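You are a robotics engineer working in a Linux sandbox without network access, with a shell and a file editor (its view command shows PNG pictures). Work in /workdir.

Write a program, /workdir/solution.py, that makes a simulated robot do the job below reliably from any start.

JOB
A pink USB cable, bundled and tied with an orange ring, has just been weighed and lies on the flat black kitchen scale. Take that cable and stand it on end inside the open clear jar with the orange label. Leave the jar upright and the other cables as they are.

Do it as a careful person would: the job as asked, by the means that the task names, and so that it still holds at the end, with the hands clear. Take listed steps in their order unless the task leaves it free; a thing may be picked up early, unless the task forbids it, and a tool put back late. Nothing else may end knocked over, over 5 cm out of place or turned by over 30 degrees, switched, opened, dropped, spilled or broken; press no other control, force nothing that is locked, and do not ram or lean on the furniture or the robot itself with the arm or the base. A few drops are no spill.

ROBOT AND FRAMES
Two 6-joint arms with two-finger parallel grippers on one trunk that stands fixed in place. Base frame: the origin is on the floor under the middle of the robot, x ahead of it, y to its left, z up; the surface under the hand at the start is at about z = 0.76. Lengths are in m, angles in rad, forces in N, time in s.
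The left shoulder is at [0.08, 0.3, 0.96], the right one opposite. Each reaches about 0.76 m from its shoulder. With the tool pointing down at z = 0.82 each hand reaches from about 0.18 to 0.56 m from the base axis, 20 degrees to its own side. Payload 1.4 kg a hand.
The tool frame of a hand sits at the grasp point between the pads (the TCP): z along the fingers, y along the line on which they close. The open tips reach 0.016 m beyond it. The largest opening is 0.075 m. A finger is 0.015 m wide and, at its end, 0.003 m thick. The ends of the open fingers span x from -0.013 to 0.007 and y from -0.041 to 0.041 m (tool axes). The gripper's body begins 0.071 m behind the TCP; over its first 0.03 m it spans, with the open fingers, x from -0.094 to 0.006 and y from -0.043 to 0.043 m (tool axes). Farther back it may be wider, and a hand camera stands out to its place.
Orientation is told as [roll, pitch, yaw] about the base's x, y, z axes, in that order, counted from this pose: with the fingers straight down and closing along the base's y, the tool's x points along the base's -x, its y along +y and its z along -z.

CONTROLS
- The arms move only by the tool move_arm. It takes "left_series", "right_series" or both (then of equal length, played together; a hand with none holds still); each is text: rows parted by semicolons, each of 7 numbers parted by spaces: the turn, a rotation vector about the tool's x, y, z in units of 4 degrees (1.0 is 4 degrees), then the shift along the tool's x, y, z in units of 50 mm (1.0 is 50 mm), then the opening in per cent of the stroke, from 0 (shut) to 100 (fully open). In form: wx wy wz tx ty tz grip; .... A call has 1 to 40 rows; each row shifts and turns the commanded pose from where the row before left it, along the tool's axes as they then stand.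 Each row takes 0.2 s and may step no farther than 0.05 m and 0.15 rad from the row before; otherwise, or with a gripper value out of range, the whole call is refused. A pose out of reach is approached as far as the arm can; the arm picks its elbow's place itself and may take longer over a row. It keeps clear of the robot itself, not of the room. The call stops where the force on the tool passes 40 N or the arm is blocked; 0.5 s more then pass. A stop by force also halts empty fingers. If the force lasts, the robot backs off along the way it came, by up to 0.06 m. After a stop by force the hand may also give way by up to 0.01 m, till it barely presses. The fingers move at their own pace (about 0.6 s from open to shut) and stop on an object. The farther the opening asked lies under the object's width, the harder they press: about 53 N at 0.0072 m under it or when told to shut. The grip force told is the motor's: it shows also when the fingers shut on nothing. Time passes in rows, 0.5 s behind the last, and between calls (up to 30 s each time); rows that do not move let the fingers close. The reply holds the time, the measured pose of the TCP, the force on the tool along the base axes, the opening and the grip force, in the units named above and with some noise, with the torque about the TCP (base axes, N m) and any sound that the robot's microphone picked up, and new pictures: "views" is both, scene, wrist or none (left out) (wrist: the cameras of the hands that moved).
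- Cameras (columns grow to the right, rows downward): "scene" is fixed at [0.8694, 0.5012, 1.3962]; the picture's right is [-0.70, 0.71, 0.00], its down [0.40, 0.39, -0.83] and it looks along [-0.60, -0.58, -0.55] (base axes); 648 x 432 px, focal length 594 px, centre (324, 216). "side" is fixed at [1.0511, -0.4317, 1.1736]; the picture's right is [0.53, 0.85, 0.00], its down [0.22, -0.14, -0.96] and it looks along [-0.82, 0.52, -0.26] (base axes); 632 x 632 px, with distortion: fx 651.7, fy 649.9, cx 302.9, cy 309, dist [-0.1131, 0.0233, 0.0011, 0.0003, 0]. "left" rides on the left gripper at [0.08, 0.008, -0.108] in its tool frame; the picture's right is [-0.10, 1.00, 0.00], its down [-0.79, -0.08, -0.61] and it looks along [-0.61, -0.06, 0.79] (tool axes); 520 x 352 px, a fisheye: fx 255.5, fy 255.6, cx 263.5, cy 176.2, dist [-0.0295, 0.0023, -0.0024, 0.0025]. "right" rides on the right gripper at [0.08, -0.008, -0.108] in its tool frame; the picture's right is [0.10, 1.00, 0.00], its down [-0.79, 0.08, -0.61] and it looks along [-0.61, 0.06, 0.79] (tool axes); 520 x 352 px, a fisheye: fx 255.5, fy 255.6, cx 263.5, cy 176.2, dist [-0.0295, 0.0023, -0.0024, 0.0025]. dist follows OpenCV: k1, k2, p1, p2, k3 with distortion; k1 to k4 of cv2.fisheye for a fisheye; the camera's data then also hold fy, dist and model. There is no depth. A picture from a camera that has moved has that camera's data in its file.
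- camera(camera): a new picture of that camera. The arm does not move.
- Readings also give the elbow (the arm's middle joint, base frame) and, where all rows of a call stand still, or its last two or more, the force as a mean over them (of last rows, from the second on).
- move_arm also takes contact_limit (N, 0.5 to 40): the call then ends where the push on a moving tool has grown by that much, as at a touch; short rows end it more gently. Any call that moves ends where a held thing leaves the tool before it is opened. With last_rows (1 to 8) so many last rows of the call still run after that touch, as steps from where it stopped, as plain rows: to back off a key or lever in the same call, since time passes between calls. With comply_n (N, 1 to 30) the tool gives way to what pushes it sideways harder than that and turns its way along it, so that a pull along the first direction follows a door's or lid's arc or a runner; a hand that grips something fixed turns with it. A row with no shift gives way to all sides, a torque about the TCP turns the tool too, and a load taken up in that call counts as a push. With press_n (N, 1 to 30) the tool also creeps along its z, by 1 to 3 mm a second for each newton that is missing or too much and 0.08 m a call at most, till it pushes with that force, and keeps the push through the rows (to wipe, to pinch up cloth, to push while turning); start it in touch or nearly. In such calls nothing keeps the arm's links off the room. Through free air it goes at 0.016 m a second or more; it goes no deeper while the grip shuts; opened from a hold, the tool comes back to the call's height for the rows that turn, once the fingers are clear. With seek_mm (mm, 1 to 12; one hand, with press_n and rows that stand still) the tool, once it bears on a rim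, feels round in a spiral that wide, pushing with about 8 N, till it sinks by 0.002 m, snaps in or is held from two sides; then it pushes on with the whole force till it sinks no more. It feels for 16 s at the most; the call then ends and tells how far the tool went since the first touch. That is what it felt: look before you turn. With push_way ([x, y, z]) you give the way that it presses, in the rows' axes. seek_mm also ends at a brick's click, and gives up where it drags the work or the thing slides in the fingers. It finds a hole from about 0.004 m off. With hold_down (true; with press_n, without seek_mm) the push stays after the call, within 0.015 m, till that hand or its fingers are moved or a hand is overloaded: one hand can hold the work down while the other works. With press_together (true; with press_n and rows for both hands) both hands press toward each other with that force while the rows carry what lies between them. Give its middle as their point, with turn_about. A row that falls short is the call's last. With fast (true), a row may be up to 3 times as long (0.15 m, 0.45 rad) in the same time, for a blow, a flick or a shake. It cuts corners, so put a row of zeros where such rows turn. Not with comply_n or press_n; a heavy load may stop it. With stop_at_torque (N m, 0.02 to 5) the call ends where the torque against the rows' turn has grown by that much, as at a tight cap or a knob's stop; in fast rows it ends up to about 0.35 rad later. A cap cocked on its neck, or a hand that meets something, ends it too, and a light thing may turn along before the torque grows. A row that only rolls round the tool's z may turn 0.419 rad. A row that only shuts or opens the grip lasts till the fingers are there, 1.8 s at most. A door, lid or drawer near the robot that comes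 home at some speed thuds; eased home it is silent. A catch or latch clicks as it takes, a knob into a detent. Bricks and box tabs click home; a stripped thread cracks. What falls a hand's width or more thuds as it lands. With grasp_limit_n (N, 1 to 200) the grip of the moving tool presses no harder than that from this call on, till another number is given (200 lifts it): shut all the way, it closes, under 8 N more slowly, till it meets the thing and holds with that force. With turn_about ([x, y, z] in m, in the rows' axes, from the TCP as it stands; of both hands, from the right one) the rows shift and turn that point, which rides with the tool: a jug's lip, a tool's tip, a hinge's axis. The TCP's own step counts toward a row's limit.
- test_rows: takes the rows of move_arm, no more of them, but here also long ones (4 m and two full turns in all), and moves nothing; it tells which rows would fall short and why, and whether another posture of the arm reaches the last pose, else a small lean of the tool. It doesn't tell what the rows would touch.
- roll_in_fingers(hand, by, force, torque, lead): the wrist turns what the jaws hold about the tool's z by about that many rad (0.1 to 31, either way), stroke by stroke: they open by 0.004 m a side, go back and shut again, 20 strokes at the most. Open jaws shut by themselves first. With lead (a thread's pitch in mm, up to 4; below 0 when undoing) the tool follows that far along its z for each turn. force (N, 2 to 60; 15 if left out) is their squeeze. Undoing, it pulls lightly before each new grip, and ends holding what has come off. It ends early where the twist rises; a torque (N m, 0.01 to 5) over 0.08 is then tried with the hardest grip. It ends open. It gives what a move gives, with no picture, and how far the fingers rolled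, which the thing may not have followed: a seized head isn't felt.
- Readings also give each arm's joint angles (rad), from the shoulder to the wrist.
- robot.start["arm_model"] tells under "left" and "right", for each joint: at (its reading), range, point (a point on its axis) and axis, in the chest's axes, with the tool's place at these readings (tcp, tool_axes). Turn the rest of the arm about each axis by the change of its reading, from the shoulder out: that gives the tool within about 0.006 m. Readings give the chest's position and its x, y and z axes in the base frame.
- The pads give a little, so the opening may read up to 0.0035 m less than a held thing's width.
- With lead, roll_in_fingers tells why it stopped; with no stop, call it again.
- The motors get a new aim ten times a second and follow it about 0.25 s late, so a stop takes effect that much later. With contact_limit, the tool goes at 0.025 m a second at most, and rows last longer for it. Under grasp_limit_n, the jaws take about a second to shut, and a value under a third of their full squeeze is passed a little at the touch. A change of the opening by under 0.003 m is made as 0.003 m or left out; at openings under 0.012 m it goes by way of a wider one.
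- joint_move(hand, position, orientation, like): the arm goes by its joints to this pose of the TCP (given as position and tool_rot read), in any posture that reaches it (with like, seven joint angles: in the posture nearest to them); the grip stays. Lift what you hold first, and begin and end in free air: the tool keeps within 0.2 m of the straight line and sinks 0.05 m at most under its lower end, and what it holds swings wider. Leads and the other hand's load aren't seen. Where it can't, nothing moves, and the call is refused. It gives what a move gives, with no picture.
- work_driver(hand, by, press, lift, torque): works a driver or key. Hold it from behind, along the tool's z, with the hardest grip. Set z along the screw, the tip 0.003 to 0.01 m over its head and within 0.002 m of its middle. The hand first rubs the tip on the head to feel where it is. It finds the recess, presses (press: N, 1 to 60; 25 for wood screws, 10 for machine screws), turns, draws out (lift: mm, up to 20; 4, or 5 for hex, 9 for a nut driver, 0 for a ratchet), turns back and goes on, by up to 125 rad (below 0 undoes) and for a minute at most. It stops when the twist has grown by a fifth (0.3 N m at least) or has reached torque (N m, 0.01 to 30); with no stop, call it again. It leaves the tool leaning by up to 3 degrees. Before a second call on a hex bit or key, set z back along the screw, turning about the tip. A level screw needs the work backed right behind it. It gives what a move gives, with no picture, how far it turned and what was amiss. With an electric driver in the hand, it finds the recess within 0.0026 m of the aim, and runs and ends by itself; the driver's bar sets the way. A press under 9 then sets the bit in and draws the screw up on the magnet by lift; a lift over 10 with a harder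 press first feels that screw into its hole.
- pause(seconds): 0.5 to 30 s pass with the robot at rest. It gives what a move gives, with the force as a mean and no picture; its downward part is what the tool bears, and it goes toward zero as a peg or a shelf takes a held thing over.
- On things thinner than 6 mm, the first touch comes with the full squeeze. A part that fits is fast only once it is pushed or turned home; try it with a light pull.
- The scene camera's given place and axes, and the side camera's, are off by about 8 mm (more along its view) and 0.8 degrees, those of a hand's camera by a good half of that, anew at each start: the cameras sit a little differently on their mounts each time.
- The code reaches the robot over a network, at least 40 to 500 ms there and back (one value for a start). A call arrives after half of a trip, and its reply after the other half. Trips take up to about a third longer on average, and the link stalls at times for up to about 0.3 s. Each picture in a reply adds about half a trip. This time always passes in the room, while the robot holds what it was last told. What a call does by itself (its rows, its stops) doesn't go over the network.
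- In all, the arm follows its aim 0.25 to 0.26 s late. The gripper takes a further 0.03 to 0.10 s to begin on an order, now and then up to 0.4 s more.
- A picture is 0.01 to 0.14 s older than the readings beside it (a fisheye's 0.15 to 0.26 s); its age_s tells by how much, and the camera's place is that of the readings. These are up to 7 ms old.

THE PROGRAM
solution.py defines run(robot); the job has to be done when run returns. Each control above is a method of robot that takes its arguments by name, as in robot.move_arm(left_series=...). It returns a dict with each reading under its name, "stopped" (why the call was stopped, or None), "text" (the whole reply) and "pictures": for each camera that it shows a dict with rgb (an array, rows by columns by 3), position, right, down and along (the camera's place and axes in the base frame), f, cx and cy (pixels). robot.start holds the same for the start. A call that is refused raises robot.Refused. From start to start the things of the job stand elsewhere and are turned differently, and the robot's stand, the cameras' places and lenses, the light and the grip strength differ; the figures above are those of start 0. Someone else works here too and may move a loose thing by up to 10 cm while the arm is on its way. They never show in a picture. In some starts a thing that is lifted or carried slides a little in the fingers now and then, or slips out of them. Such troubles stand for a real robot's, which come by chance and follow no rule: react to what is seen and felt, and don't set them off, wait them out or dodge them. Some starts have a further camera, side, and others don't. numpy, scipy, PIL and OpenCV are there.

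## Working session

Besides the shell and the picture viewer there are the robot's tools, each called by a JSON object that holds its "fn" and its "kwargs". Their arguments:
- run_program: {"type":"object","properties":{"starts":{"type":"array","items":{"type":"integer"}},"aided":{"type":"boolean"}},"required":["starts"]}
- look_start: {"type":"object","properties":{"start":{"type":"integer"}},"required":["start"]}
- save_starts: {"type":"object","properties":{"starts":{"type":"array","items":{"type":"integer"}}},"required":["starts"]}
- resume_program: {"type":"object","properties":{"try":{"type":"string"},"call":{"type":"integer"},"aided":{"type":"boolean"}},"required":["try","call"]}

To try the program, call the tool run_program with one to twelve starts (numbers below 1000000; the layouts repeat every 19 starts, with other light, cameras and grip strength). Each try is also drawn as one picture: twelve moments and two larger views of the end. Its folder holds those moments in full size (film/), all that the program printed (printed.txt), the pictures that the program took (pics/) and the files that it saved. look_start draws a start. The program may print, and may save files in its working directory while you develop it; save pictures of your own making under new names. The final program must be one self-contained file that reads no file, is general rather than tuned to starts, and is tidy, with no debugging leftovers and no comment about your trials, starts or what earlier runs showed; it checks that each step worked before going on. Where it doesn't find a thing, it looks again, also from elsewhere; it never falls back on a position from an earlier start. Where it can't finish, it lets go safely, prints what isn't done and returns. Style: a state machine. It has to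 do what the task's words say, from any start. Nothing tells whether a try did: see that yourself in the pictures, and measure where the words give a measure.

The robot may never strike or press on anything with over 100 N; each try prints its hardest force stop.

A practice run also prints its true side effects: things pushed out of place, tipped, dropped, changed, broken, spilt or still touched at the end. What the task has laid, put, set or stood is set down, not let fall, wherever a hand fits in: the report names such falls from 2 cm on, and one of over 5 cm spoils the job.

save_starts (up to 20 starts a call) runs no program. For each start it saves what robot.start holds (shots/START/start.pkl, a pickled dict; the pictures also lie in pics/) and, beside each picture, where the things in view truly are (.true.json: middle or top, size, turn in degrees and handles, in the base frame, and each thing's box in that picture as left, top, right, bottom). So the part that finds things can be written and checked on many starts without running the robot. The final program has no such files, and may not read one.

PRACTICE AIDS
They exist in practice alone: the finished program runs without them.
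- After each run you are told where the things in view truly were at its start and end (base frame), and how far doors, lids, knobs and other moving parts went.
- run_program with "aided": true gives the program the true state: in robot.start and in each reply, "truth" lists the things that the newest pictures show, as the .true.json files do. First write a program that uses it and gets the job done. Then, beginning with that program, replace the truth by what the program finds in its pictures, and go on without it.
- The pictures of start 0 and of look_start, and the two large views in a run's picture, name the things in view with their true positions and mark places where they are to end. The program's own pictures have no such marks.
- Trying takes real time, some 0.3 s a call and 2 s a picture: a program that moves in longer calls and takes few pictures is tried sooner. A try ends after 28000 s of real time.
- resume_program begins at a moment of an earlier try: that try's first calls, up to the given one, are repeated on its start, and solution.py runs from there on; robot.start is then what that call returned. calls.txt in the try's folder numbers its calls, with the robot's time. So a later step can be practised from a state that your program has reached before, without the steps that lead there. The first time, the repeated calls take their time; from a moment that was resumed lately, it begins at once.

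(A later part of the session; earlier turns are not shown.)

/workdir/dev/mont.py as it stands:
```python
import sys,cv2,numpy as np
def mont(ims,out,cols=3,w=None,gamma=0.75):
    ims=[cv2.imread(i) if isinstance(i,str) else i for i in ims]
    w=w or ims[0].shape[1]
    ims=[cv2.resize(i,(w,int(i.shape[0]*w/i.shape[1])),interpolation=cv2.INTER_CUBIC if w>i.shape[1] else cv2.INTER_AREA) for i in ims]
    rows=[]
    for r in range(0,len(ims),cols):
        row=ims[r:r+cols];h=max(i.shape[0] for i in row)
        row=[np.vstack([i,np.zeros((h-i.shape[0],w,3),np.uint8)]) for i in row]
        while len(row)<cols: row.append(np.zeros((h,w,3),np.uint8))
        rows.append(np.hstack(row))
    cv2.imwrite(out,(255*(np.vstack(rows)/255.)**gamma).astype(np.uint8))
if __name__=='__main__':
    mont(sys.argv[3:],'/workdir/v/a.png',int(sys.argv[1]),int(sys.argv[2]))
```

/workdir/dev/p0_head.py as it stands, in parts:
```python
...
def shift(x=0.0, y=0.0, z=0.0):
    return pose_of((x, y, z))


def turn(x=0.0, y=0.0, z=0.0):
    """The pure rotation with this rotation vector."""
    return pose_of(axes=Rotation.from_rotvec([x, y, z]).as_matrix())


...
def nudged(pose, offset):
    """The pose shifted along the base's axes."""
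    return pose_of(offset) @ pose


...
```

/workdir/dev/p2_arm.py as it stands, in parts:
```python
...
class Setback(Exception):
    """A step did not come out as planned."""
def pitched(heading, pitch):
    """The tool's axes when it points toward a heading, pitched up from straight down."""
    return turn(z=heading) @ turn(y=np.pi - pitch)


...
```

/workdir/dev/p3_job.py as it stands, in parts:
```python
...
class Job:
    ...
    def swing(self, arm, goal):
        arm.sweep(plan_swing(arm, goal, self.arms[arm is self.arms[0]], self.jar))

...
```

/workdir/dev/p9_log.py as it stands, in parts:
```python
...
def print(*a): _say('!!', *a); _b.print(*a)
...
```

{"fn": "run_program", "kwargs": {"starts": [1001,2502,7303,11204,23405,40506,77707,123408,345609,567810,789011,901212]}}

```text
start 1001: the program ran to its end; ended at 103 s after 71 calls; force stops 0; side effects: none; picture: runs/012_start1001/film.png
truly, at the start (base frame, m): pink tied USB cable middle [0.517, -0.099, 0.785], turned -90.0 degrees; clear cable jar middle [0.487, 0.202, 0.828], turned 149.0 degrees; kitchen scale tare button middle [0.414, -0.155, 0.779], slid to -0.0 (shut 0.0, open 0.002); kitchen scale middle [0.5, -0.1, 0.769], turned -90.0 degrees; copper wool tip cleaner middle [0.67, 0.193, 0.776], turned -90.0 degrees; holder jaw middle [0.704, 0.268, 0.776], slid to -0.0 (shut 0.0, open 0.03); circuit board holder middle [0.705, 0.267, 0.769], turned -112.0 degrees; rosin dish middle [0.711, 0.323, 0.763], turned -90.0 degrees; glass dipping dish middle [0.7, -0.135, 0.77], turned -90.0 degrees; soldering iron cord middle [0.745, -0.269, 0.768]; green wide USB plug middle [0.641, 0.045, 0.763], turned 114.0 degrees; green small USB plug middle [0.637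, -0.034, 0.764], turned -122.0 degrees; copper wire spool middle [0.759, 0.414, 0.775], turned -90.0 degrees; paste pot lid middle [0.801, 0.316, 0.784], turned -90.0 degrees; green solder spool middle [0.793, 0.26, 0.775], turned -110.0 degrees; green paste pot middle [0.801, 0.316, 0.773], turned -90.0 degrees
truly, at the end (base frame, m): pink tied USB cable middle [0.496, 0.195, 0.821], turned 163.0 degrees; clear cable jar middle [0.478, 0.203, 0.828], turned 147.0 degrees; kitchen scale tare button middle [0.414, -0.155, 0.779], slid to -0.0 (shut 0.0, open 0.002); kitchen scale middle [0.5, -0.1, 0.769], turned -90.0 degrees; copper wool tip cleaner middle [0.67, 0.193, 0.776], turned -90.0 degrees; holder jaw middle [0.704, 0.268, 0.776], slid to -0.0 (shut 0.0, open 0.03); circuit board holder middle [0.705, 0.267, 0.769], turned -112.0 degrees; rosin dish middle [0.711, 0.323, 0.763], turned -90.0 degrees; glass dipping dish middle [0.7, -0.135, 0.77], turned -90.0 degrees
truly, parts that move: kitchen scale tare button slides from 0 (shut) to 2 (open) mm: -0 at the start, -0 to -0 on the way, -0 at the end; holder jaw slides from 0 (shut) to 30 (open) mm: -0 at the start, -0 to -0 on the way, -0 at the end; lamp shade turns from -25 (shut) to 35 (open) degrees: -0 at the start, -0 to -0 on the way, -0 at the end
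Done: the cable stands in the jar.

start 2502: the program ran to its end; ended at 105 s after 72 calls; force stops 0; side effects: none; picture: runs/012_start2502/film.png
truly, at the start (base frame, m): pink tied USB cable middle [0.517, -0.099, 0.785], turned -90.0 degrees; clear cable jar middle [0.487, 0.202, 0.828], turned 149.0 degrees; kitchen scale tare button middle [0.414, -0.155, 0.779], slid to -0.0 (shut 0.0, open 0.002); kitchen scale middle [0.5, -0.1, 0.769], turned -90.0 degrees; copper wool tip cleaner middle [0.67, 0.193, 0.776], turned -90.0 degrees; holder jaw middle [0.704, 0.268, 0.776], slid to -0.0 (shut 0.0, open 0.03); circuit board holder middle [0.705, 0.267, 0.769], turned -112.0 degrees; rosin dish middle [0.711, 0.323, 0.763], turned -90.0 degrees; glass dipping dish middle [0.7, -0.135, 0.77], turned -90.0 degrees; soldering iron cord middle [0.745, -0.269, 0.768]; green wide USB plug middle [0.641, 0.045, 0.763], turned 114.0 degrees; green small USB plug middle [0.637, -0.034, 0.764], turned -122.0 degrees; copper wire spool middle [0.759, 0.414, 0.775], turned -90.0 degrees; loose orange rubber ring middle [0.707, -0.075, 0.761]; paste pot lid middle [0.801, 0.316, 0.784], turned -90.0 degrees; green solder spool middle [0.793, 0.26, 0.775], turned -110.0 degrees
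truly, at the end (base frame, m): pink tied USB cable middle [0.504, 0.193, 0.821], turned 163.0 degrees; clear cable jar middle [0.487, 0.202, 0.828], turned 149.0 degrees; kitchen scale tare button middle [0.414, -0.155, 0.779], slid to -0.0 (shut 0.0, open 0.002); kitchen scale middle [0.5, -0.1, 0.769], turned -90.0 degrees; copper wool tip cleaner middle [0.67, 0.193, 0.776], turned -90.0 degrees; holder jaw middle [0.704, 0.268, 0.776], slid to -0.0 (shut 0.0, open 0.03); circuit board holder middle [0.705, 0.267, 0.769], turned -112.0 degrees; rosin dish middle [0.711, 0.323, 0.763], turned -90.0 degrees; glass dipping dish middle [0.7, -0.135, 0.77], turned -90.0 degrees; green small USB plug middle [0.637, -0.034, 0.764], turned -122.0 degrees
truly, parts that move: kitchen scale tare button slides from 0 (shut) to 2 (open) mm: -0 at the start, -0 to -0 on the way, -0 at the end; holder jaw slides from 0 (shut) to 30 (open) mm: -0 at the start, -0 to -0 on the way, -0 at the end; lamp shade turns from -25 (shut) to 35 (open) degrees: -0 at the start, -0 to -0 on the way, -0 at the end
Done: the cable stands in the jar.

start 7303: the program ran to its end; ended at 96 s after 69 calls; force stops 0; side effects: none; picture: runs/012_start7303/film.png
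truly, at the start (base frame, m): pink tied USB cable middle [0.517, -0.199, 0.785], turned -90.0 degrees; clear cable jar middle [0.429, 0.026, 0.828], turned 82.0 degrees; kitchen scale tare button middle [0.414, -0.255, 0.779], slid to -0.0 (shut 0.0, open 0.002); kitchen scale middle [0.5, -0.2, 0.769], turned -90.0 degrees; green small USB plug middle [0.637, -0.134, 0.764], turned -122.0 degrees; glass dipping dish middle [0.7, -0.235, 0.77], turned -90.0 degrees; rosin dish middle [0.711, 0.223, 0.763], turned -90.0 degrees; holder jaw middle [0.704, 0.168, 0.776], slid to -0.0 (shut 0.0, open 0.03); loose orange rubber ring middle [0.707, -0.175, 0.761]; circuit board holder middle [0.705, 0.167, 0.769], turned -112.0 degrees; copper wool tip cleaner middle [0.67, 0.093, 0.776], turned -90.0 degrees; green wide USB plug middle [0.641, -0.055, 0.763], turned 114.0 degrees; green untied USB cable middle [0.689, -0.1, 0.764]; soldering iron cord middle [0.745, -0.369, 0.768]; copper wire spool middle [0.759, 0.314, 0.775], turned -90.0 degrees; blue small USB plug middle [0.754, -0.175, 0.764], turned -112.0 degrees
truly, at the end (base frame, m): pink tied USB cable middle [0.442, 0.012, 0.821], turned 142.0 degrees; clear cable jar middle [0.429, 0.026, 0.828], turned 82.0 degrees; kitchen scale tare button middle [0.414, -0.255, 0.779], slid to -0.0 (shut 0.0, open 0.002); kitchen scale middle [0.5, -0.2, 0.769], turned -90.0 degrees; green small USB plug middle [0.637, -0.134, 0.764], turned -122.0 degrees; glass dipping dish middle [0.7, -0.235, 0.77], turned -90.0 degrees; green wide USB plug middle [0.641, -0.055, 0.763], turned 114.0 degrees; loose orange rubber ring middle [0.707, -0.175, 0.761]; holder jaw middle [0.704, 0.168, 0.776], slid to -0.0 (shut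 0.0, open 0.03); copper wool tip cleaner middle [0.67, 0.093, 0.776], turned -90.0 degrees; rosin dish middle [0.711, 0.223, 0.763], turned -90.0 degrees
truly, parts that move: kitchen scale tare button slides from 0 (shut) to 2 (open) mm: -0 at the start, -0 to -0 on the way, -0 at the end; holder jaw slides from 0 (shut) to 30 (open) mm: -0 at the start, -0 to -0 on the way, -0 at the end
Done: the cable stands in the jar.

start 11204: the program ran to its end; ended at 111 s after 75 calls; force stops 0; side effects: none; picture: runs/012_start11204/film.png
truly, at the start (base frame, m): pink tied USB cable middle [0.517, -0.099, 0.785], turned -90.0 degrees; clear cable jar middle [0.487, 0.202, 0.828], turned 149.0 degrees; kitchen scale tare button middle [0.414, -0.155, 0.779], slid to -0.0 (shut 0.0, open 0.002); kitchen scale middle [0.5, -0.1, 0.769], turned -90.0 degrees; copper wool tip cleaner middle [0.67, 0.193, 0.776], turned -90.0 degrees; holder jaw middle [0.704, 0.268, 0.776], slid to -0.0 (shut 0.0, open 0.03); circuit board holder middle [0.705, 0.267, 0.769], turned -112.0 degrees; rosin dish middle [0.711, 0.323, 0.763], turned -90.0 degrees; glass dipping dish middle [0.7, -0.135, 0.77], turned -90.0 degrees; soldering iron cord middle [0.745, -0.269, 0.768]; green wide USB plug middle [0.641, 0.045, 0.763], turned 114.0 degrees; green small USB plug middle [0.637, -0.034, 0.764], turned -122.0 degrees; copper wire spool middle [0.759, 0.414, 0.775], turned -90.0 degrees; loose orange rubber ring middle [0.707, -0.075, 0.761]; paste pot lid middle [0.801, 0.316, 0.784], turned -90.0 degrees; green solder spool middle [0.793, 0.26, 0.775], turned -110.0 degrees
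truly, at the end (base frame, m): pink tied USB cable middle [0.504, 0.195, 0.821], turned 164.0 degrees; clear cable jar middle [0.487, 0.202, 0.828], turned 148.0 degrees; kitchen scale tare button middle [0.414, -0.155, 0.779], slid to -0.0 (shut 0.0, open 0.002); kitchen scale middle [0.5, -0.1, 0.769], turned -90.0 degrees; copper wool tip cleaner middle [0.67, 0.193, 0.776], turned -90.0 degrees; holder jaw middle [0.704, 0.268, 0.776], slid to -0.0 (shut 0.0, open 0.03); circuit board holder middle [0.705, 0.267, 0.769], turned -112.0 degrees; glass dipping dish middle [0.7, -0.135, 0.77], turned -90.0 degrees; rosin dish middle [0.711, 0.323, 0.763], turned -90.0 degrees; green small USB plug middle [0.637, -0.034, 0.764], turned -122.0 degrees
truly, parts that move: kitchen scale tare button slides from 0 (shut) to 2 (open) mm: -0 at the start, -0 to -0 on the way, -0 at the end; holder jaw slides from 0 (shut) to 30 (open) mm: -0 at the start, -0 to -0 on the way, -0 at the end; lamp shade turns from -25 (shut) to 35 (open) degrees: -0 at the start, -0 to -0 on the way, -0 at the end
Done: the cable stands in the jar.

start 23405: the program ran to its end; ended at 101 s after 69 calls; force stops 0; side effects: none; picture: runs/012_start23405/film.png
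truly, at the start (base frame, m): pink tied USB cable middle [0.517, -0.149, 0.785], turned -90.0 degrees; clear cable jar middle [0.426, 0.137, 0.828], turned -122.0 degrees; kitchen scale tare button middle [0.414, -0.205, 0.779], slid to -0.0 (shut 0.0, open 0.002); kitchen scale middle [0.5, -0.15, 0.769], turned -90.0 degrees; copper wool tip cleaner middle [0.67, 0.143, 0.776], turned -90.0 degrees; holder jaw middle [0.704, 0.218, 0.776], slid to -0.0 (shut 0.0, open 0.03); circuit board holder middle [0.705, 0.217, 0.769], turned -112.0 degrees; rosin dish middle [0.711, 0.273, 0.763], turned -90.0 degrees; glass dipping dish middle [0.7, -0.185, 0.77], turned -90.0 degrees; green small USB plug middle [0.637, -0.084, 0.764], turned -122.0 degrees; soldering iron cord middle [0.745, -0.319, 0.768]; loose orange rubber ring middle [0.707, -0.125, 0.761]; copper wire spool middle [0.759, 0.364, 0.775], turned -90.0 degrees; green wide USB plug middle [0.641, -0.005, 0.763], turned 114.0 degrees; green untied USB cable middle [0.689, -0.05, 0.764]; paste pot lid middle [0.801, 0.266, 0.784], turned -90.0 degrees
truly, at the end (base frame, m): pink tied USB cable middle [0.442, 0.127, 0.821], turned 155.0 degrees; clear cable jar middle [0.426, 0.137, 0.828], turned -122.0 degrees; kitchen scale tare button middle [0.414, -0.205, 0.779], slid to -0.0 (shut 0.0, open 0.002); kitchen scale middle [0.5, -0.15, 0.769], turned -90.0 degrees; copper wool tip cleaner middle [0.67, 0.143, 0.776], turned -90.0 degrees; holder jaw middle [0.704, 0.218, 0.776], slid to -0.0 (shut 0.0, open 0.03); green small USB plug middle [0.637, -0.084, 0.764], turned -122.0 degrees; circuit board holder middle [0.705, 0.217, 0.769], turned -112.0 degrees; glass dipping dish middle [0.7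, -0.185, 0.77], turned -90.0 degrees; rosin dish middle [0.711, 0.273, 0.763], turned -90.0 degrees
truly, parts that move: kitchen scale tare button slides from 0 (shut) to 2 (open) mm: -0 at the start, -0 to -0 on the way, -0 at the end; holder jaw slides from 0 (shut) to 30 (open) mm: -0 at the start, -0 to -0 on the way, -0 at the end
Done: the cable stands in the jar.

start 40506: the program ran to its end; ended at 140 s after 79 calls; force stops 0; side effects: none; picture: runs/012_start40506/film.png
truly, at the start (base frame, m): pink tied USB cable middle [0.467, -0.199, 0.785], turned -90.0 degrees; clear cable jar middle [0.449, 0.021, 0.828], turned 70.0 degrees; kitchen scale tare button middle [0.364, -0.255, 0.779], slid to -0.0 (shut 0.0, open 0.002); kitchen scale middle [0.45, -0.2, 0.769], turned -90.0 degrees; green small USB plug middle [0.587, -0.134, 0.764], turned -122.0 degrees; glass dipping dish middle [0.65, -0.235, 0.77], turned -90.0 degrees; rosin dish middle [0.661, 0.223, 0.763], turned -90.0 degrees; holder jaw middle [0.654, 0.168, 0.776], slid to -0.0 (shut 0.0, open 0.03); circuit board holder middle [0.655, 0.167, 0.769], turned -112.0 degrees; copper wool tip cleaner middle [0.62, 0.093, 0.776], turned -90.0 degrees; soldering iron cord middle [0.695, -0.369, 0.768]; copper wire spool middle [0.709, 0.314, 0.775], turned -90.0 degrees; green wide USB plug middle [0.591, -0.055, 0.763], turned 114.0 degrees; green untied USB cable middle [0.639, -0.1, 0.764]; blue small USB plug middle [0.704, -0.175, 0.764], turned -112.0 degrees; blue small USB plug middle [0.749, 0.349, 0.769], turned -126.0 degrees
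truly, at the end (base frame, m): pink tied USB cable middle [0.436, 0.029, 0.819], turned 150.0 degrees; clear cable jar middle [0.449, 0.021, 0.828], turned 70.0 degrees; kitchen scale tare button middle [0.364, -0.255, 0.779], slid to -0.0 (shut 0.0, open 0.002); kitchen scale middle [0.45, -0.2, 0.769], turned -90.0 degrees; green small USB plug middle [0.587, -0.134, 0.764], turned -122.0 degrees; glass dipping dish middle [0.65, -0.235, 0.77], turned -90.0 degrees; holder jaw middle [0.654, 0.168, 0.776], slid to -0.0 (shut 0.0, open 0.03); rosin dish middle [0.661, 0.223, 0.763], turned -90.0 degrees; copper wool tip cleaner middle [0.62, 0.093, 0.776], turned -90.0 degrees; circuit board holder middle [0.655, 0.167, 0.769], turned -112.0 degrees; green wide USB plug middle [0.591, -0.055, 0.763], turned 114.0 degrees; green untied USB cable middle [0.639, -0.1, 0.764]; copper wire spool middle [0.709, 0.314, 0.775], turned -90.0 degrees; soldering iron cord middle [0.695, -0.369, 0.768]; blue small USB plug middle [0.704, -0.175, 0.764], turned -112.0 degrees
truly, parts that move: kitchen scale tare button slides from 0 (shut) to 2 (open) mm: -0 at the start, -0 to -0 on the way, -0 at the end; holder jaw slides from 0 (shut) to 30 (open) mm: -0 at the start, -0 to -0 on the way, -0 at the end; lamp shade turns from -25 (shut) to 35 (open) degrees: -0 at the start, -0 to -0 on the way, -0 at the end
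Done: the cable stands in the jar.

start 77707: the program ran to its end; ended at 109 s after 69 calls; force stops 0; side effects: none; picture: runs/012_start77707/film.png
truly, at the start (base frame, m): pink tied USB cable middle [0.517, -0.149, 0.785], turned -90.0 degrees; clear cable jar middle [0.426, 0.137, 0.828], turned -122.0 degrees; kitchen scale tare button middle [0.414, -0.205, 0.779], slid to -0.0 (shut 0.0, open 0.002); kitchen scale middle [0.5, -0.15, 0.769], turned -90.0 degrees; copper wool tip cleaner middle [0.67, 0.143, 0.776], turned -90.0 degrees; holder jaw middle [0.704, 0.218, 0.776], slid to -0.0 (shut 0.0, open 0.03); circuit board holder middle [0.705, 0.217, 0.769], turned -112.0 degrees; rosin dish middle [0.711, 0.273, 0.763], turned -90.0 degrees; glass dipping dish middle [0.7, -0.185, 0.77], turned -90.0 degrees; green small USB plug middle [0.637, -0.084, 0.764], turned -122.0 degrees; soldering iron cord middle [0.745, -0.319, 0.768]; loose orange rubber ring middle [0.707, -0.125, 0.761]; copper wire spool middle [0.759, 0.364, 0.775], turned -90.0 degrees; green wide USB plug middle [0.641, -0.005, 0.763], turned 114.0 degrees; green untied USB cable middle [0.689, -0.05, 0.764]; paste pot lid middle [0.801, 0.266, 0.784], turned -90.0 degrees
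truly, at the end (base frame, m): pink tied USB cable middle [0.442, 0.13, 0.821], turned 156.0 degrees; clear cable jar middle [0.426, 0.137, 0.828], turned -122.0 degrees; kitchen scale tare button middle [0.414, -0.205, 0.779], slid to -0.0 (shut 0.0, open 0.002); kitchen scale middle [0.5, -0.15, 0.769], turned -90.0 degrees; copper wool tip cleaner middle [0.67, 0.143, 0.776], turned -90.0 degrees; green small USB plug middle [0.637, -0.084, 0.764], turned -122.0 degrees; holder jaw middle [0.704, 0.218, 0.776], slid to -0.0 (shut 0.0, open 0.03); circuit board holder middle [0.705, 0.217, 0.769], turned -112.0 degrees; glass dipping dish middle [0.7, -0.185, 0.77], turned -90.0 degrees; rosin dish middle [0.711, 0.273, 0.763], turned -90.0 degrees
truly, parts that move: kitchen scale tare button slides from 0 (shut) to 2 (open) mm: -0 at the start, -0 to -0 on the way, -0 at the end; holder jaw slides from 0 (shut) to 30 (open) mm: -0 at the start, -0 to -0 on the way, -0 at the end
Done: the cable stands in the jar.

start 123408: the program ran to its end; ended at 108 s after 73 calls; force stops 0; side effects: none; picture: runs/012_start123408/film.png
truly, at the start (base frame, m): pink tied USB cable middle [0.467, -0.099, 0.785], turned -90.0 degrees; clear cable jar middle [0.491, 0.106, 0.828], turned -162.0 degrees; kitchen scale tare button middle [0.364, -0.155, 0.779], slid to -0.0 (shut 0.0, open 0.002); kitchen scale middle [0.45, -0.1, 0.769], turned -90.0 degrees; copper wool tip cleaner middle [0.62, 0.193, 0.776], turned -90.0 degrees; holder jaw middle [0.654, 0.268, 0.776], slid to -0.0 (shut 0.0, open 0.03); circuit board holder middle [0.655, 0.267, 0.769], turned -112.0 degrees; rosin dish middle [0.661, 0.323, 0.763], turned -90.0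 degrees; soldering iron cord middle [0.695, -0.269, 0.768]; glass dipping dish middle [0.65, -0.135, 0.77], turned -90.0 degrees; green wide USB plug middle [0.591, 0.045, 0.763], turned 114.0 degrees; green small USB plug middle [0.587, -0.034, 0.764], turned -122.0 degrees; copper wire spool middle [0.709, 0.414, 0.775], turned -90.0 degrees; loose orange rubber ring middle [0.657, -0.075, 0.761]; paste pot lid middle [0.751, 0.316, 0.784], turned -90.0 degrees; green solder spool middle [0.743, 0.26, 0.775], turned -110.0 degrees
truly, at the end (base frame, m): pink tied USB cable middle [0.476, 0.111, 0.819], turned 155.0 degrees; clear cable jar middle [0.491, 0.106, 0.828], turned -162.0 degrees; kitchen scale tare button middle [0.364, -0.155, 0.779], slid to -0.0 (shut 0.0, open 0.002); kitchen scale middle [0.45, -0.1, 0.769], turned -90.0 degrees; copper wool tip cleaner middle [0.62, 0.193, 0.776], turned -90.0 degrees; holder jaw middle [0.654, 0.268, 0.776], slid to -0.0 (shut 0.0, open 0.03); circuit board holder middle [0.655, 0.267, 0.769], turned -112.0 degrees; glass dipping dish middle [0.65, -0.135, 0.77], turned -90.0 degrees; rosin dish middle [0.661, 0.323, 0.763], turned -90.0 degrees; soldering iron cord middle [0.695, -0.269, 0.768]; green small USB plug middle [0.587, -0.034, 0.764], turned -122.0 degrees; green wide USB plug middle [0.591, 0.045, 0.763], turned 114.0 degrees; loose orange rubber ring middle [0.657, -0.075, 0.761]
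truly, parts that move: kitchen scale tare button slides from 0 (shut) to 2 (open) mm: -0 at the start, -0 to -0 on the way, -0 at the end; holder jaw slides from 0 (shut) to 30 (open) mm: -0 at the start, -0 to -0 on the way, -0 at the end; lamp shade turns from -25 (shut) to 35 (open) degrees: -0 at the start, -0 to -0 on the way, -0 at the end
Done: the cable stands in the jar.

start 345609: the program ran to its end; ended at 101 s after 71 calls; force stops 0; side effects: none; picture: runs/012_start345609/film.png
truly, at the start (base frame, m): pink tied USB cable middle [0.467, -0.099, 0.785], turned -90.0 degrees; clear cable jar middle [0.437, 0.16, 0.828], turned 98.0 degrees; kitchen scale tare button middle [0.364, -0.155, 0.779], slid to -0.0 (shut 0.0, open 0.002); kitchen scale middle [0.45, -0.1, 0.769], turned -90.0 degrees; copper wool tip cleaner middle [0.62, 0.193, 0.776], turned -90.0 degrees; holder jaw middle [0.654, 0.268, 0.776], slid to -0.0 (shut 0.0, open 0.03); circuit board holder middle [0.655, 0.267, 0.769], turned -112.0 degrees; rosin dish middle [0.661, 0.323, 0.763], turned -90.0 degrees; soldering iron cord middle [0.695, -0.269, 0.768]; glass dipping dish middle [0.65, -0.135, 0.77], turned -90.0 degrees; green wide USB plug middle [0.591, 0.045, 0.763], turned 114.0 degrees; copper wire spool middle [0.709, 0.414, 0.775], turned -90.0 degrees; green small USB plug middle [0.587, -0.034, 0.764], turned -122.0 degrees; loose orange rubber ring middle [0.657, -0.075, 0.761]; paste pot lid middle [0.751, 0.316, 0.784], turned -90.0 degrees; green solder spool middle [0.743, 0.26, 0.775], turned -110.0 degrees
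truly, at the end (base frame, m): pink tied USB cable middle [0.42, 0.168, 0.82], turned 158.0 degrees; clear cable jar middle [0.437, 0.16, 0.828], turned 98.0 degrees; kitchen scale tare button middle [0.364, -0.155, 0.779], slid to -0.0 (shut 0.0, open 0.002); kitchen scale middle [0.45, -0.1, 0.769], turned -90.0 degrees; copper wool tip cleaner middle [0.62, 0.193, 0.776], turned -90.0 degrees; holder jaw middle [0.654, 0.268, 0.776], slid to -0.0 (shut 0.0, open 0.03); circuit board holder middle [0.655, 0.267, 0.769], turned -112.0 degrees; rosin dish middle [0.661, 0.323, 0.763], turned -90.0 degrees; glass dipping dish middle [0.65, -0.135, 0.77], turned -90.0 degrees; green wide USB plug middle [0.591, 0.045, 0.763], turned 114.0 degrees; soldering iron cord middle [0.695, -0.269, 0.768]; green small USB plug middle [0.587, -0.034, 0.764], turned -122.0 degrees; loose orange rubber ring middle [0.657, -0.075, 0.761]
truly, parts that move: kitchen scale tare button slides from 0 (shut) to 2 (open) mm: -0 at the start, -0 to -0 on the way, -0 at the end; holder jaw slides from 0 (shut) to 30 (open) mm: -0 at the start, -0 to -0 on the way, -0 at the end; lamp shade turns from -25 (shut) to 35 (open) degrees: -0 at the start, -0 to -0 on the way, -0 at the end
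Done: the cable stands in the jar.

start 567810: the program ran to its end; ended at 116 s after 69 calls; force stops 0; side effects: none; picture: runs/012_start567810/film.png
truly, at the start (base frame, m): pink tied USB cable middle [0.567, -0.149, 0.785], turned -90.0 degrees; clear cable jar middle [0.492, 0.204, 0.828], turned -59.0 degrees; kitchen scale tare button middle [0.464, -0.205, 0.779], slid to -0.0 (shut 0.0, open 0.002); kitchen scale middle [0.55, -0.15, 0.769], turned -90.0 degrees; copper wool tip cleaner middle [0.72, 0.143, 0.776], turned -90.0 degrees; holder jaw middle [0.754, 0.218, 0.776], slid to -0.0 (shut 0.0, open 0.03); circuit board holder middle [0.755, 0.217, 0.769], turned -112.0 degrees; green small USB plug middle [0.687, -0.084, 0.764], turned -122.0 degrees; rosin dish middle [0.761, 0.273, 0.763], turned -90.0 degrees; glass dipping dish middle [0.75, -0.185, 0.77], turned -90.0 degrees; soldering iron cord middle [0.795, -0.319, 0.768]; loose orange rubber ring middle [0.757, -0.125, 0.761]; copper wire spool middle [0.809, 0.364, 0.775], turned -90.0 degrees; green wide USB plug middle [0.691, -0.005, 0.763], turned 114.0 degrees; green untied USB cable middle [0.739, -0.05, 0.764]
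truly, at the end (base frame, m): pink tied USB cable middle [0.512, 0.201, 0.821], turned 167.0 degrees; clear cable jar middle [0.492, 0.204, 0.828], turned -59.0 degrees; kitchen scale tare button middle [0.464, -0.205, 0.779], slid to -0.0 (shut 0.0, open 0.002); kitchen scale middle [0.55, -0.15, 0.769], turned -90.0 degrees
truly, parts that move: kitchen scale tare button slides from 0 (shut) to 2 (open) mm: -0 at the start, -0 to -0 on the way, -0 at the end; holder jaw slides from 0 (shut) to 30 (open) mm: -0 at the start, -0 to -0 on the way, -0 at the end; lamp shade turns from -25 (shut) to 35 (open) degrees: -0 at the start, -0 to -0 on the way, -0 at the end
Done: the cable stands in the jar.

start 789011: the program ran to its end; ended at 115 s after 69 calls; force stops 0; side effects: none; picture: runs/012_start789011/film.png
truly, at the start (base frame, m): pink tied USB cable middle [0.467, -0.199, 0.785], turned -90.0 degrees; clear cable jar middle [0.449, 0.021, 0.828], turned 70.0 degrees; kitchen scale tare button middle [0.364, -0.255, 0.779], slid to -0.0 (shut 0.0, open 0.002); kitchen scale middle [0.45, -0.2, 0.769], turned -90.0 degrees; green small USB plug middle [0.587, -0.134, 0.764], turned -122.0 degrees; glass dipping dish middle [0.65, -0.235, 0.77], turned -90.0 degrees; rosin dish middle [0.661, 0.223, 0.763], turned -90.0 degrees; holder jaw middle [0.654, 0.168, 0.776], slid to -0.0 (shut 0.0, open 0.03); circuit board holder middle [0.655, 0.167, 0.769], turned -112.0 degrees; copper wool tip cleaner middle [0.62, 0.093, 0.776], turned -90.0 degrees; soldering iron cord middle [0.695, -0.369, 0.768]; copper wire spool middle [0.709, 0.314, 0.775], turned -90.0 degrees; green wide USB plug middle [0.591, -0.055, 0.763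], turned 114.0 degrees; green untied USB cable middle [0.639, -0.1, 0.764]; blue small USB plug middle [0.704, -0.175, 0.764], turned -112.0 degrees; blue small USB plug middle [0.749, 0.349, 0.769], turned -126.0 degrees
truly, at the end (base frame, m): pink tied USB cable middle [0.434, 0.032, 0.82], turned 149.0 degrees; clear cable jar middle [0.448, 0.021, 0.828], turned 70.0 degrees; kitchen scale tare button middle [0.364, -0.255, 0.779], slid to -0.0 (shut 0.0, open 0.002); kitchen scale middle [0.45, -0.2, 0.769], turned -90.0 degrees; green small USB plug middle [0.587, -0.134, 0.764], turned -122.0 degrees; glass dipping dish middle [0.65, -0.235, 0.77], turned -90.0 degrees; holder jaw middle [0.654, 0.168, 0.776], slid to -0.0 (shut 0.0, open 0.03); rosin dish middle [0.661, 0.223, 0.763], turned -90.0 degrees; copper wool tip cleaner middle [0.62, 0.093, 0.776], turned -90.0 degrees; circuit board holder middle [0.655, 0.167, 0.769], turned -112.0 degrees; green wide USB plug middle [0.591, -0.055, 0.763], turned 114.0 degrees; green untied USB cable middle [0.639, -0.1, 0.764]; soldering iron cord middle [0.695, -0.369, 0.768]; copper wire spool middle [0.709, 0.314, 0.775], turned -90.0 degrees
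truly, parts that move: kitchen scale tare button slides from 0 (shut) to 2 (open) mm: -0 at the start, -0 to -0 on the way, -0 at the end; holder jaw slides from 0 (shut) to 30 (open) mm: -0 at the start, -0 to -0 on the way, -0 at the end; lamp shade turns from -25 (shut) to 35 (open) degrees: -0 at the start, -0 to -0 on the way, -0 at the end
Done: the cable stands in the jar.

start 901212: the program ran to its end; ended at 113 s after 67 calls; force stops 0; side effects: none; picture: runs/012_start901212/film.png
truly, at the start (base frame, m): pink tied USB cable middle [0.517, -0.149, 0.785], turned -90.0 degrees; clear cable jar middle [0.455, 0.125, 0.828], turned 91.0 degrees; kitchen scale tare button middle [0.414, -0.205, 0.779], slid to -0.0 (shut 0.0, open 0.002); kitchen scale middle [0.5, -0.15, 0.769], turned -90.0 degrees; copper wool tip cleaner middle [0.67, 0.143, 0.776], turned -90.0 degrees; holder jaw middle [0.704, 0.218, 0.776], slid to -0.0 (shut 0.0, open 0.03); rosin dish middle [0.711, 0.273, 0.763], turned -90.0 degrees; circuit board holder middle [0.705, 0.217, 0.769], turned -112.0 degrees; glass dipping dish middle [0.7, -0.185, 0.77], turned -90.0 degrees; green small USB plug middle [0.637, -0.084, 0.764], turned -122.0 degrees; soldering iron cord middle [0.745, -0.319, 0.768]; loose orange rubber ring middle [0.707, -0.125, 0.761]; copper wire spool middle [0.759, 0.364, 0.775], turned -90.0 degrees; green wide USB plug middle [0.641, -0.005, 0.763], turned 114.0 degrees; green untied USB cable middle [0.689, -0.05, 0.764]; paste pot lid middle [0.801, 0.266, 0.784], turned -90.0 degrees
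truly, at the end (base frame, m): pink tied USB cable middle [0.469, 0.115, 0.821], turned 151.0 degrees; clear cable jar middle [0.455, 0.124, 0.828], turned 90.0 degrees; kitchen scale tare button middle [0.414, -0.205, 0.779], slid to -0.0 (shut 0.0, open 0.002); kitchen scale middle [0.5, -0.15, 0.769], turned -90.0 degrees; copper wool tip cleaner middle [0.67, 0.143, 0.776], turned -90.0 degrees; holder jaw middle [0.704, 0.218, 0.776], slid to -0.0 (shut 0.0, open 0.03); green small USB plug middle [0.637, -0.084, 0.764], turned -122.0 degrees; circuit board holder middle [0.705, 0.217, 0.769], turned -112.0 degrees; glass dipping dish middle [0.7, -0.185, 0.77], turned -90.0 degrees; rosin dish middle [0.711, 0.273, 0.763], turned -90.0 degrees
truly, parts that move: kitchen scale tare button slides from 0 (shut) to 2 (open) mm: -0 at the start, -0 to -0 on the way, -0 at the end; holder jaw slides from 0 (shut) to 30 (open) mm: -0 at the start, -0 to -0 on the way, -0 at the end; lamp shade turns from -25 (shut) to 35 (open) degrees: -0 at the start, -0 to -0 on the way, -0 at the end
Done: the cable stands in the jar.
```

```bash
cd /workdir/dev && python3 an.py 012 | cut -c1-200; for d in ../runs/012*; do ls $d/pics | grep -c side; done | tr '\n' ' '; echo; sed -n '/== carry/,$p' ../runs/012_start1001/trace.txt | grep -v "#[0-9]* [ls]" | cut -c1-140
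```

```text
012_start1001 gaps 0.0234 0.013 moved 3,30,13,5,2,2,0 held [21 -2 33] 33d jar>=0.43 lc [[1.05]] sh [0.91] 
012_start11204 gaps 0.0221 0.0125 moved 3,17,2,2,1,1,1 held [16  2 38] 23d jar>=0.52 lc [[1.07]] sh [0.99] 
012_start123408 gaps 0.0206 0.0125 moved 3,22,1,2,2,5,1 held [22  0 39] 24d jar>=0.57 lc [[1.07]] sh [0.88] 
012_start23405 gaps 0.023 0.0124 moved 0,9,8,2,4,2,1 held [21 -1 36] 24d jar>=0.49 lc [[1.07]] sh [1.0] 
012_start2502 gaps 0.0203 0.0127 moved 7,15,3,1,3,6,2 held [25 -2 39] 27d jar>=0.49 lc [[1.06]] sh [0.93] 
012_start345609 gaps 0.02 0.0122 moved 5,19,4,5,4,1,0 held [23  1 39] 23d jar>=0.60 lc [[1.06]] sh [0.86] 
012_start40506 gaps 0.0228 0.0126 moved 3,6,2,2,4,1,1 held [18 -3 40] 24d jar>=0.50 lc [[1.06]] sh [0.9] 
012_start567810 gaps 0.0194 0.0127 moved 4,16,2,1,4,1,0 held [18  2 38] 26d jar>=0.55 lc [[1.06]] sh [1.0] 
012_start7303 gaps 0.0194 0.0125 moved 4,9,0,2,3,5,2 held [23 -3 39] 26d jar>=0.51 lc [[1.06]] sh [1.0] 
012_start77707 gaps 0.0194 0.0124 moved 2,14,1,1,2,0,1 held [18 -1 36] 24d jar>=0.56 lc [[1.07]] sh [1.0] 
012_start789011 gaps 0.0227 0.0131 moved 2,20,0,0,3,2,1 held [18 -3 39] 22d jar>=0.59 lc [[1.07]] sh [0.91] 
012_start901212 gaps 0.0205 0.0124 moved 9,12,0,0,2,1,0 held [15 -3 34] 24d jar>=0.58 lc [[1.05]] sh [0.92] 
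4 4 4 6 4 4 10 6 4 6 4 4 
== carry t=63.7
     find_jar#14: [0.491 0.201 0.904] up [-0.011  0.002] score 0.42
   l sweep 4.2s [0.407 0.216 1.024] err [ 3 -3 -9] 1d gap 0.0125 q [13  4 92 57 89 -1]
     sight_cable#15: [0.403 0.215 0.985] moved [-2  0 -1] tool [21 -2 33] ax [ 0.521 -0.012  0.853]
     find_jar#15: [0.473 0.201 0.886] up [0.06  0.056] score 0.53
   l glide 3.6s [0.484 0.21  1.008] err [0 1 0] 0d gap 0.0125
     sight_cable#16: [0.481 0.206 0.969] moved [0 0 0] tool [21 -2 33] ax [ 0.541 -0.008  0.841]
     find_jar#16: [0.473 0.197 0.891] up [0.03  0.075] score 0.43
== lower t=71.5
   l glide 2.4s [0.481 0.207 1.008] err [0 0 2] 1d gap 0.0125
   l feel_down 5.5s [0.481 0.208 0.968] (0.035,) went [ -1   0 -41] F [3.86, -0.78, 2.39] gap 0.0125
   l glide 2.4s [0.478 0.201 0.928] err [ 0  0 -1] 0d gap 0.0125
     find_jar#17: [0.478 0.201 0.89 ] up [0.069 0.062] score 0.80
   l glide 1.5s [0.481 0.202 0.903] err [-2 -1  0] 0d gap 0.0125
     find_jar#18: [0.479 0.202 0.891] up [0.065 0.06 ] score 0.73
   l glide 1.6s [0.484 0.202 0.882] err [1 0 1] 0d gap 0.0125
   l feel_down 6.4s [0.488 0.202 0.848] (0.05,) went [  4   0 -34] F [0.42, 0.21, 3.5] gap 0.0125
== release t=91.3
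   l grip 1.5s [0.488 0.202 0.848] (0.0225,) went [0 1 0] F [1.03, -0.34, 0.98] gap 0.0224
   l glide 3.0s [0.487 0.205 0.928] err [0 0 0] 0d gap 0.0224
   l glide 2.2s [0.48  0.209 1.026] err [-1  1  3] 0d gap 0.0224
== verify t=99.0
   l sweep 1.5s [0.41  0.227 0.993] err [4 0 1] 1d gap 0.0224 q [ 9  7 95 55 84 -2]
     find_jar#19: [0.464 0.203 0.89 ] up [0.067 0.057] score 0.67
     standing_share#19: 0.91
== finish t=100.5
   l sweep 2.1s [0.37  0.27  1.042] err [0 1 2] 0d gap 0.0224 q [  0 -11 103  56  74 -25]
!! Done: the cable stands in the jar.
```

```bash
cd /workdir/dev && sed -n '/== present/,/== carry/p' ../runs/012_start1001/trace.txt | cut -c1-150; python3 vw.py x 6 r012_start1001 9 10 11 12 13 15
```

```text
== present t=37.7
  #8 scene 
     find_jar#8: [0.491 0.206 0.899] up [0.002 0.001] score 0.55
   r sweep 3.9s [ 0.491 -0.047  0.937] err [ 1 -1 12] 2d gap 0.0234 q [12 49 68 60 37 92]
  #9 right 
     sight_cable#9: [ 0.494 -0.052  0.932] moved [ 3  0 -3] tool [-7  3 -1] ax [0.976 0.066 0.206]
   l sweep 3.5s [0.447 0.031 1.011] err [0 1 3] 1d gap 0.065 q [ 23  10 105  15  69  53]
== take_over t=45.1
   l glide 1.0s [0.448 0.029 1.009] err [1 0 2] 0d gap 0.065
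  #10 left 
     sight_cable#10: [ 0.485 -0.062  0.904] moved [ -9 -10 -27] tool [ 37  17 138] ax [-0.319  0.009 -0.948]
   l glide 1.9s [ 0.443 -0.003  0.963] err [-1 -1  3] 1d gap 0.065
  #11 left 
     sight_cable#11: [ 0.486 -0.049  0.908] moved [ 1 13  4] tool [ 6  9 83] ax [-0.424  0.032 -0.905]
   l glide 2.5s [ 0.46  -0.002  0.945] err [-1 -1 -2] 0d gap 0.065
  #12 left 
     sight_cable#12: [ 0.486 -0.054  0.906] moved [-1 -5 -2] tool [18 -3 68] ax [-0.411  0.008 -0.912]
   l glide 2.6s [ 0.478 -0.024  0.929] err [1 1 0] 0d gap 0.065
   l grip 1.7s [ 0.482 -0.025  0.932] (0.0,) went [ 4 -1  4] F [-2.46, 1.69, 0.56] gap 0.013
   r grip 1.4s [ 0.492 -0.049  0.937] (0.055,) went [-1  0  0] F [-3.7, -0.36, 0.29] gap 0.0554
   r glide 1.8s [ 0.498 -0.093  0.971] err [-2  3 -2] 1d gap 0.0554
   r sweep 5.7s [ 0.372 -0.27   1.039] err [ 2  1 -1] 1d gap 0.0554 q [  0 -10 103  56  73 -25]
  #13 left 
     sight_cable#13: [ 0.488 -0.056  0.911] moved [-2 -1  2] tool [19 -2 34] ax [ 0.468 -0.007  0.883]
== carry t=63.7
```

View /workdir/v/a.png

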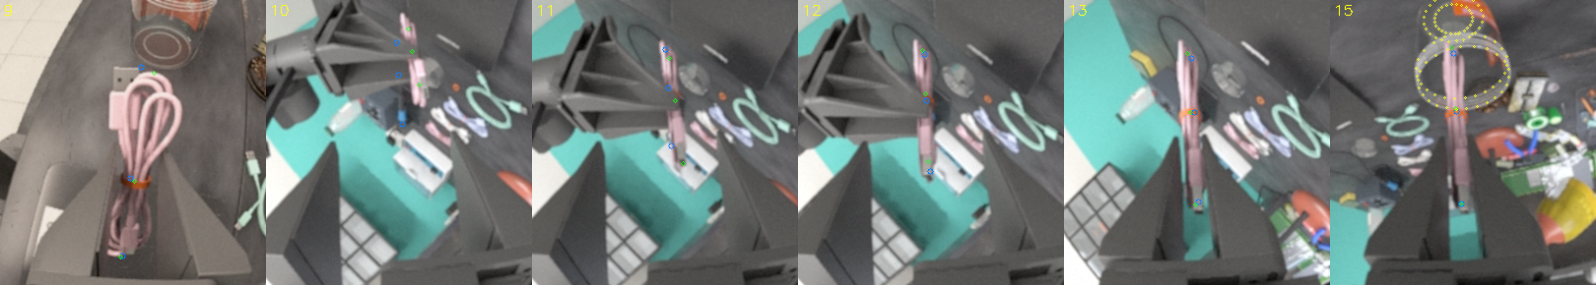

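```bash
cd /workdir/dev && cat > p8_fault.py <<'E'


# ======== development only: injected faults
import os as _os, re as _re, builtins as _bi
_FAULTS = FAULT_LIST
def _drop(arm):
    for g in (45, 0): arm.readings.update(arm.robot.move_arm(**{arm.side + '_series': '; '.join([f'0 0 0 0 0 0 {g}'] * 3)}, views='none'))
def _install(robot):
    m = _re.search(r'start(\d+)', _os.getcwd())
    k = int(m.group(1)) if m else int(np.asarray(robot.start['pictures']['scene']['rgb']).sum())
    fault = _FAULTS[k % len(_FAULTS)]; rng = np.random.default_rng(k); done = []
    print('FAULT', fault, bool(m))
    def once(name):
        if fault == name and not done: done.append(1); return True
    def off():
        a = rng.uniform(0, 2 * np.pi); return 0.1 * np.array([np.cos(a), np.sin(a), 0])
    def wrap(cls, name, before=None, after=None):
        f = getattr(cls, name)
        def g(self, *a, **kw):
            if before: before(self, *a)
            r = f(self, *a, **kw)
            if after: after(self, *a)
            return r
        setattr(cls, name, g)
    def b_reach(j):
        if once('cable_off'): j.cable = nudged(j.cable @ turn(z=rng.uniform(-0.6, 0.6)), off())
        if fault == 'no_side': j.fixed_cameras = ['scene']
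    def b_present(j):
        if once('drop_lift'): _drop(j.active)
        if once('slide_waist'): j.active.held = j.active.held @ shift(rng.choice([-0.012, 0.012])) @ turn(y=rng.choice([-0.3, 0.3]))
    def b_take(j):
        if once('drop_meet'): _drop(j.active)
    def b_carry(j):
        if once('drop_taken'): _drop(j.active)
        if once('slide_end'): j.active.held = turn(y=rng.choice([-0.25, 0.25])) @ j.active.held @ shift(rng.choice([-0.012, 0.012]))
        if fault == 'give_up': j.setbacks = 99; raise Setback('injected')
        if once('drop_way'):
            a = j.active; j.swing(a, nudged(a.pose, (-0.1, rng.uniform(0.05, 0.1), 0.01))); _drop(a)
        if once('drop_left'):
            a = j.active; j.swing(a, nudged(pitched(0.0, rng.uniform(-0.3, 0.9)), (0.42, j.jar[1, 3] + 0.19, 0.89))); _drop(a)
        if once('jar_off'):
            j.jar = nudged(j.jar, off()); j.follow_jar = lambda: None
    def b_lower(j):
        if once('drop_over'): _drop(j.active)
        if once('jar_late'): j.jar = nudged(j.jar, 0.5 * off())
    def b_grasp(j):
        if once('cable_late'): j.cable = nudged(j.cable, 0.35 * off())
    for n, b in dict(reach=b_reach, present=b_present, take_over=b_take, carry=b_carry, lower=b_lower, grasp=b_grasp).items(): wrap(Job, n, b)
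_run0 = run
def run(robot):
    _install(robot); _run0(robot)
E
cat > build.sh <<'E'
#!/bin/bash
# build.sh [final | fault "a b c"]
cd /workdir/dev
cat p0_head.py p1_see.py p2_arm.py p3_job.py > ../solution.py
[ "$1" != final ] && cat p9_log.py >> ../solution.py
[ "$1" = fault ] && sed "s/FAULT_LIST/'$2'.split()/" p8_fault.py >> ../solution.py
python3 -m py_compile ../solution.py && wc -l ../solution.py
E
./build.sh fault "drop_lift drop_meet drop_taken drop_left drop_over give_up jar_off cable_off"
```

```text
1208 ../solution.py
```

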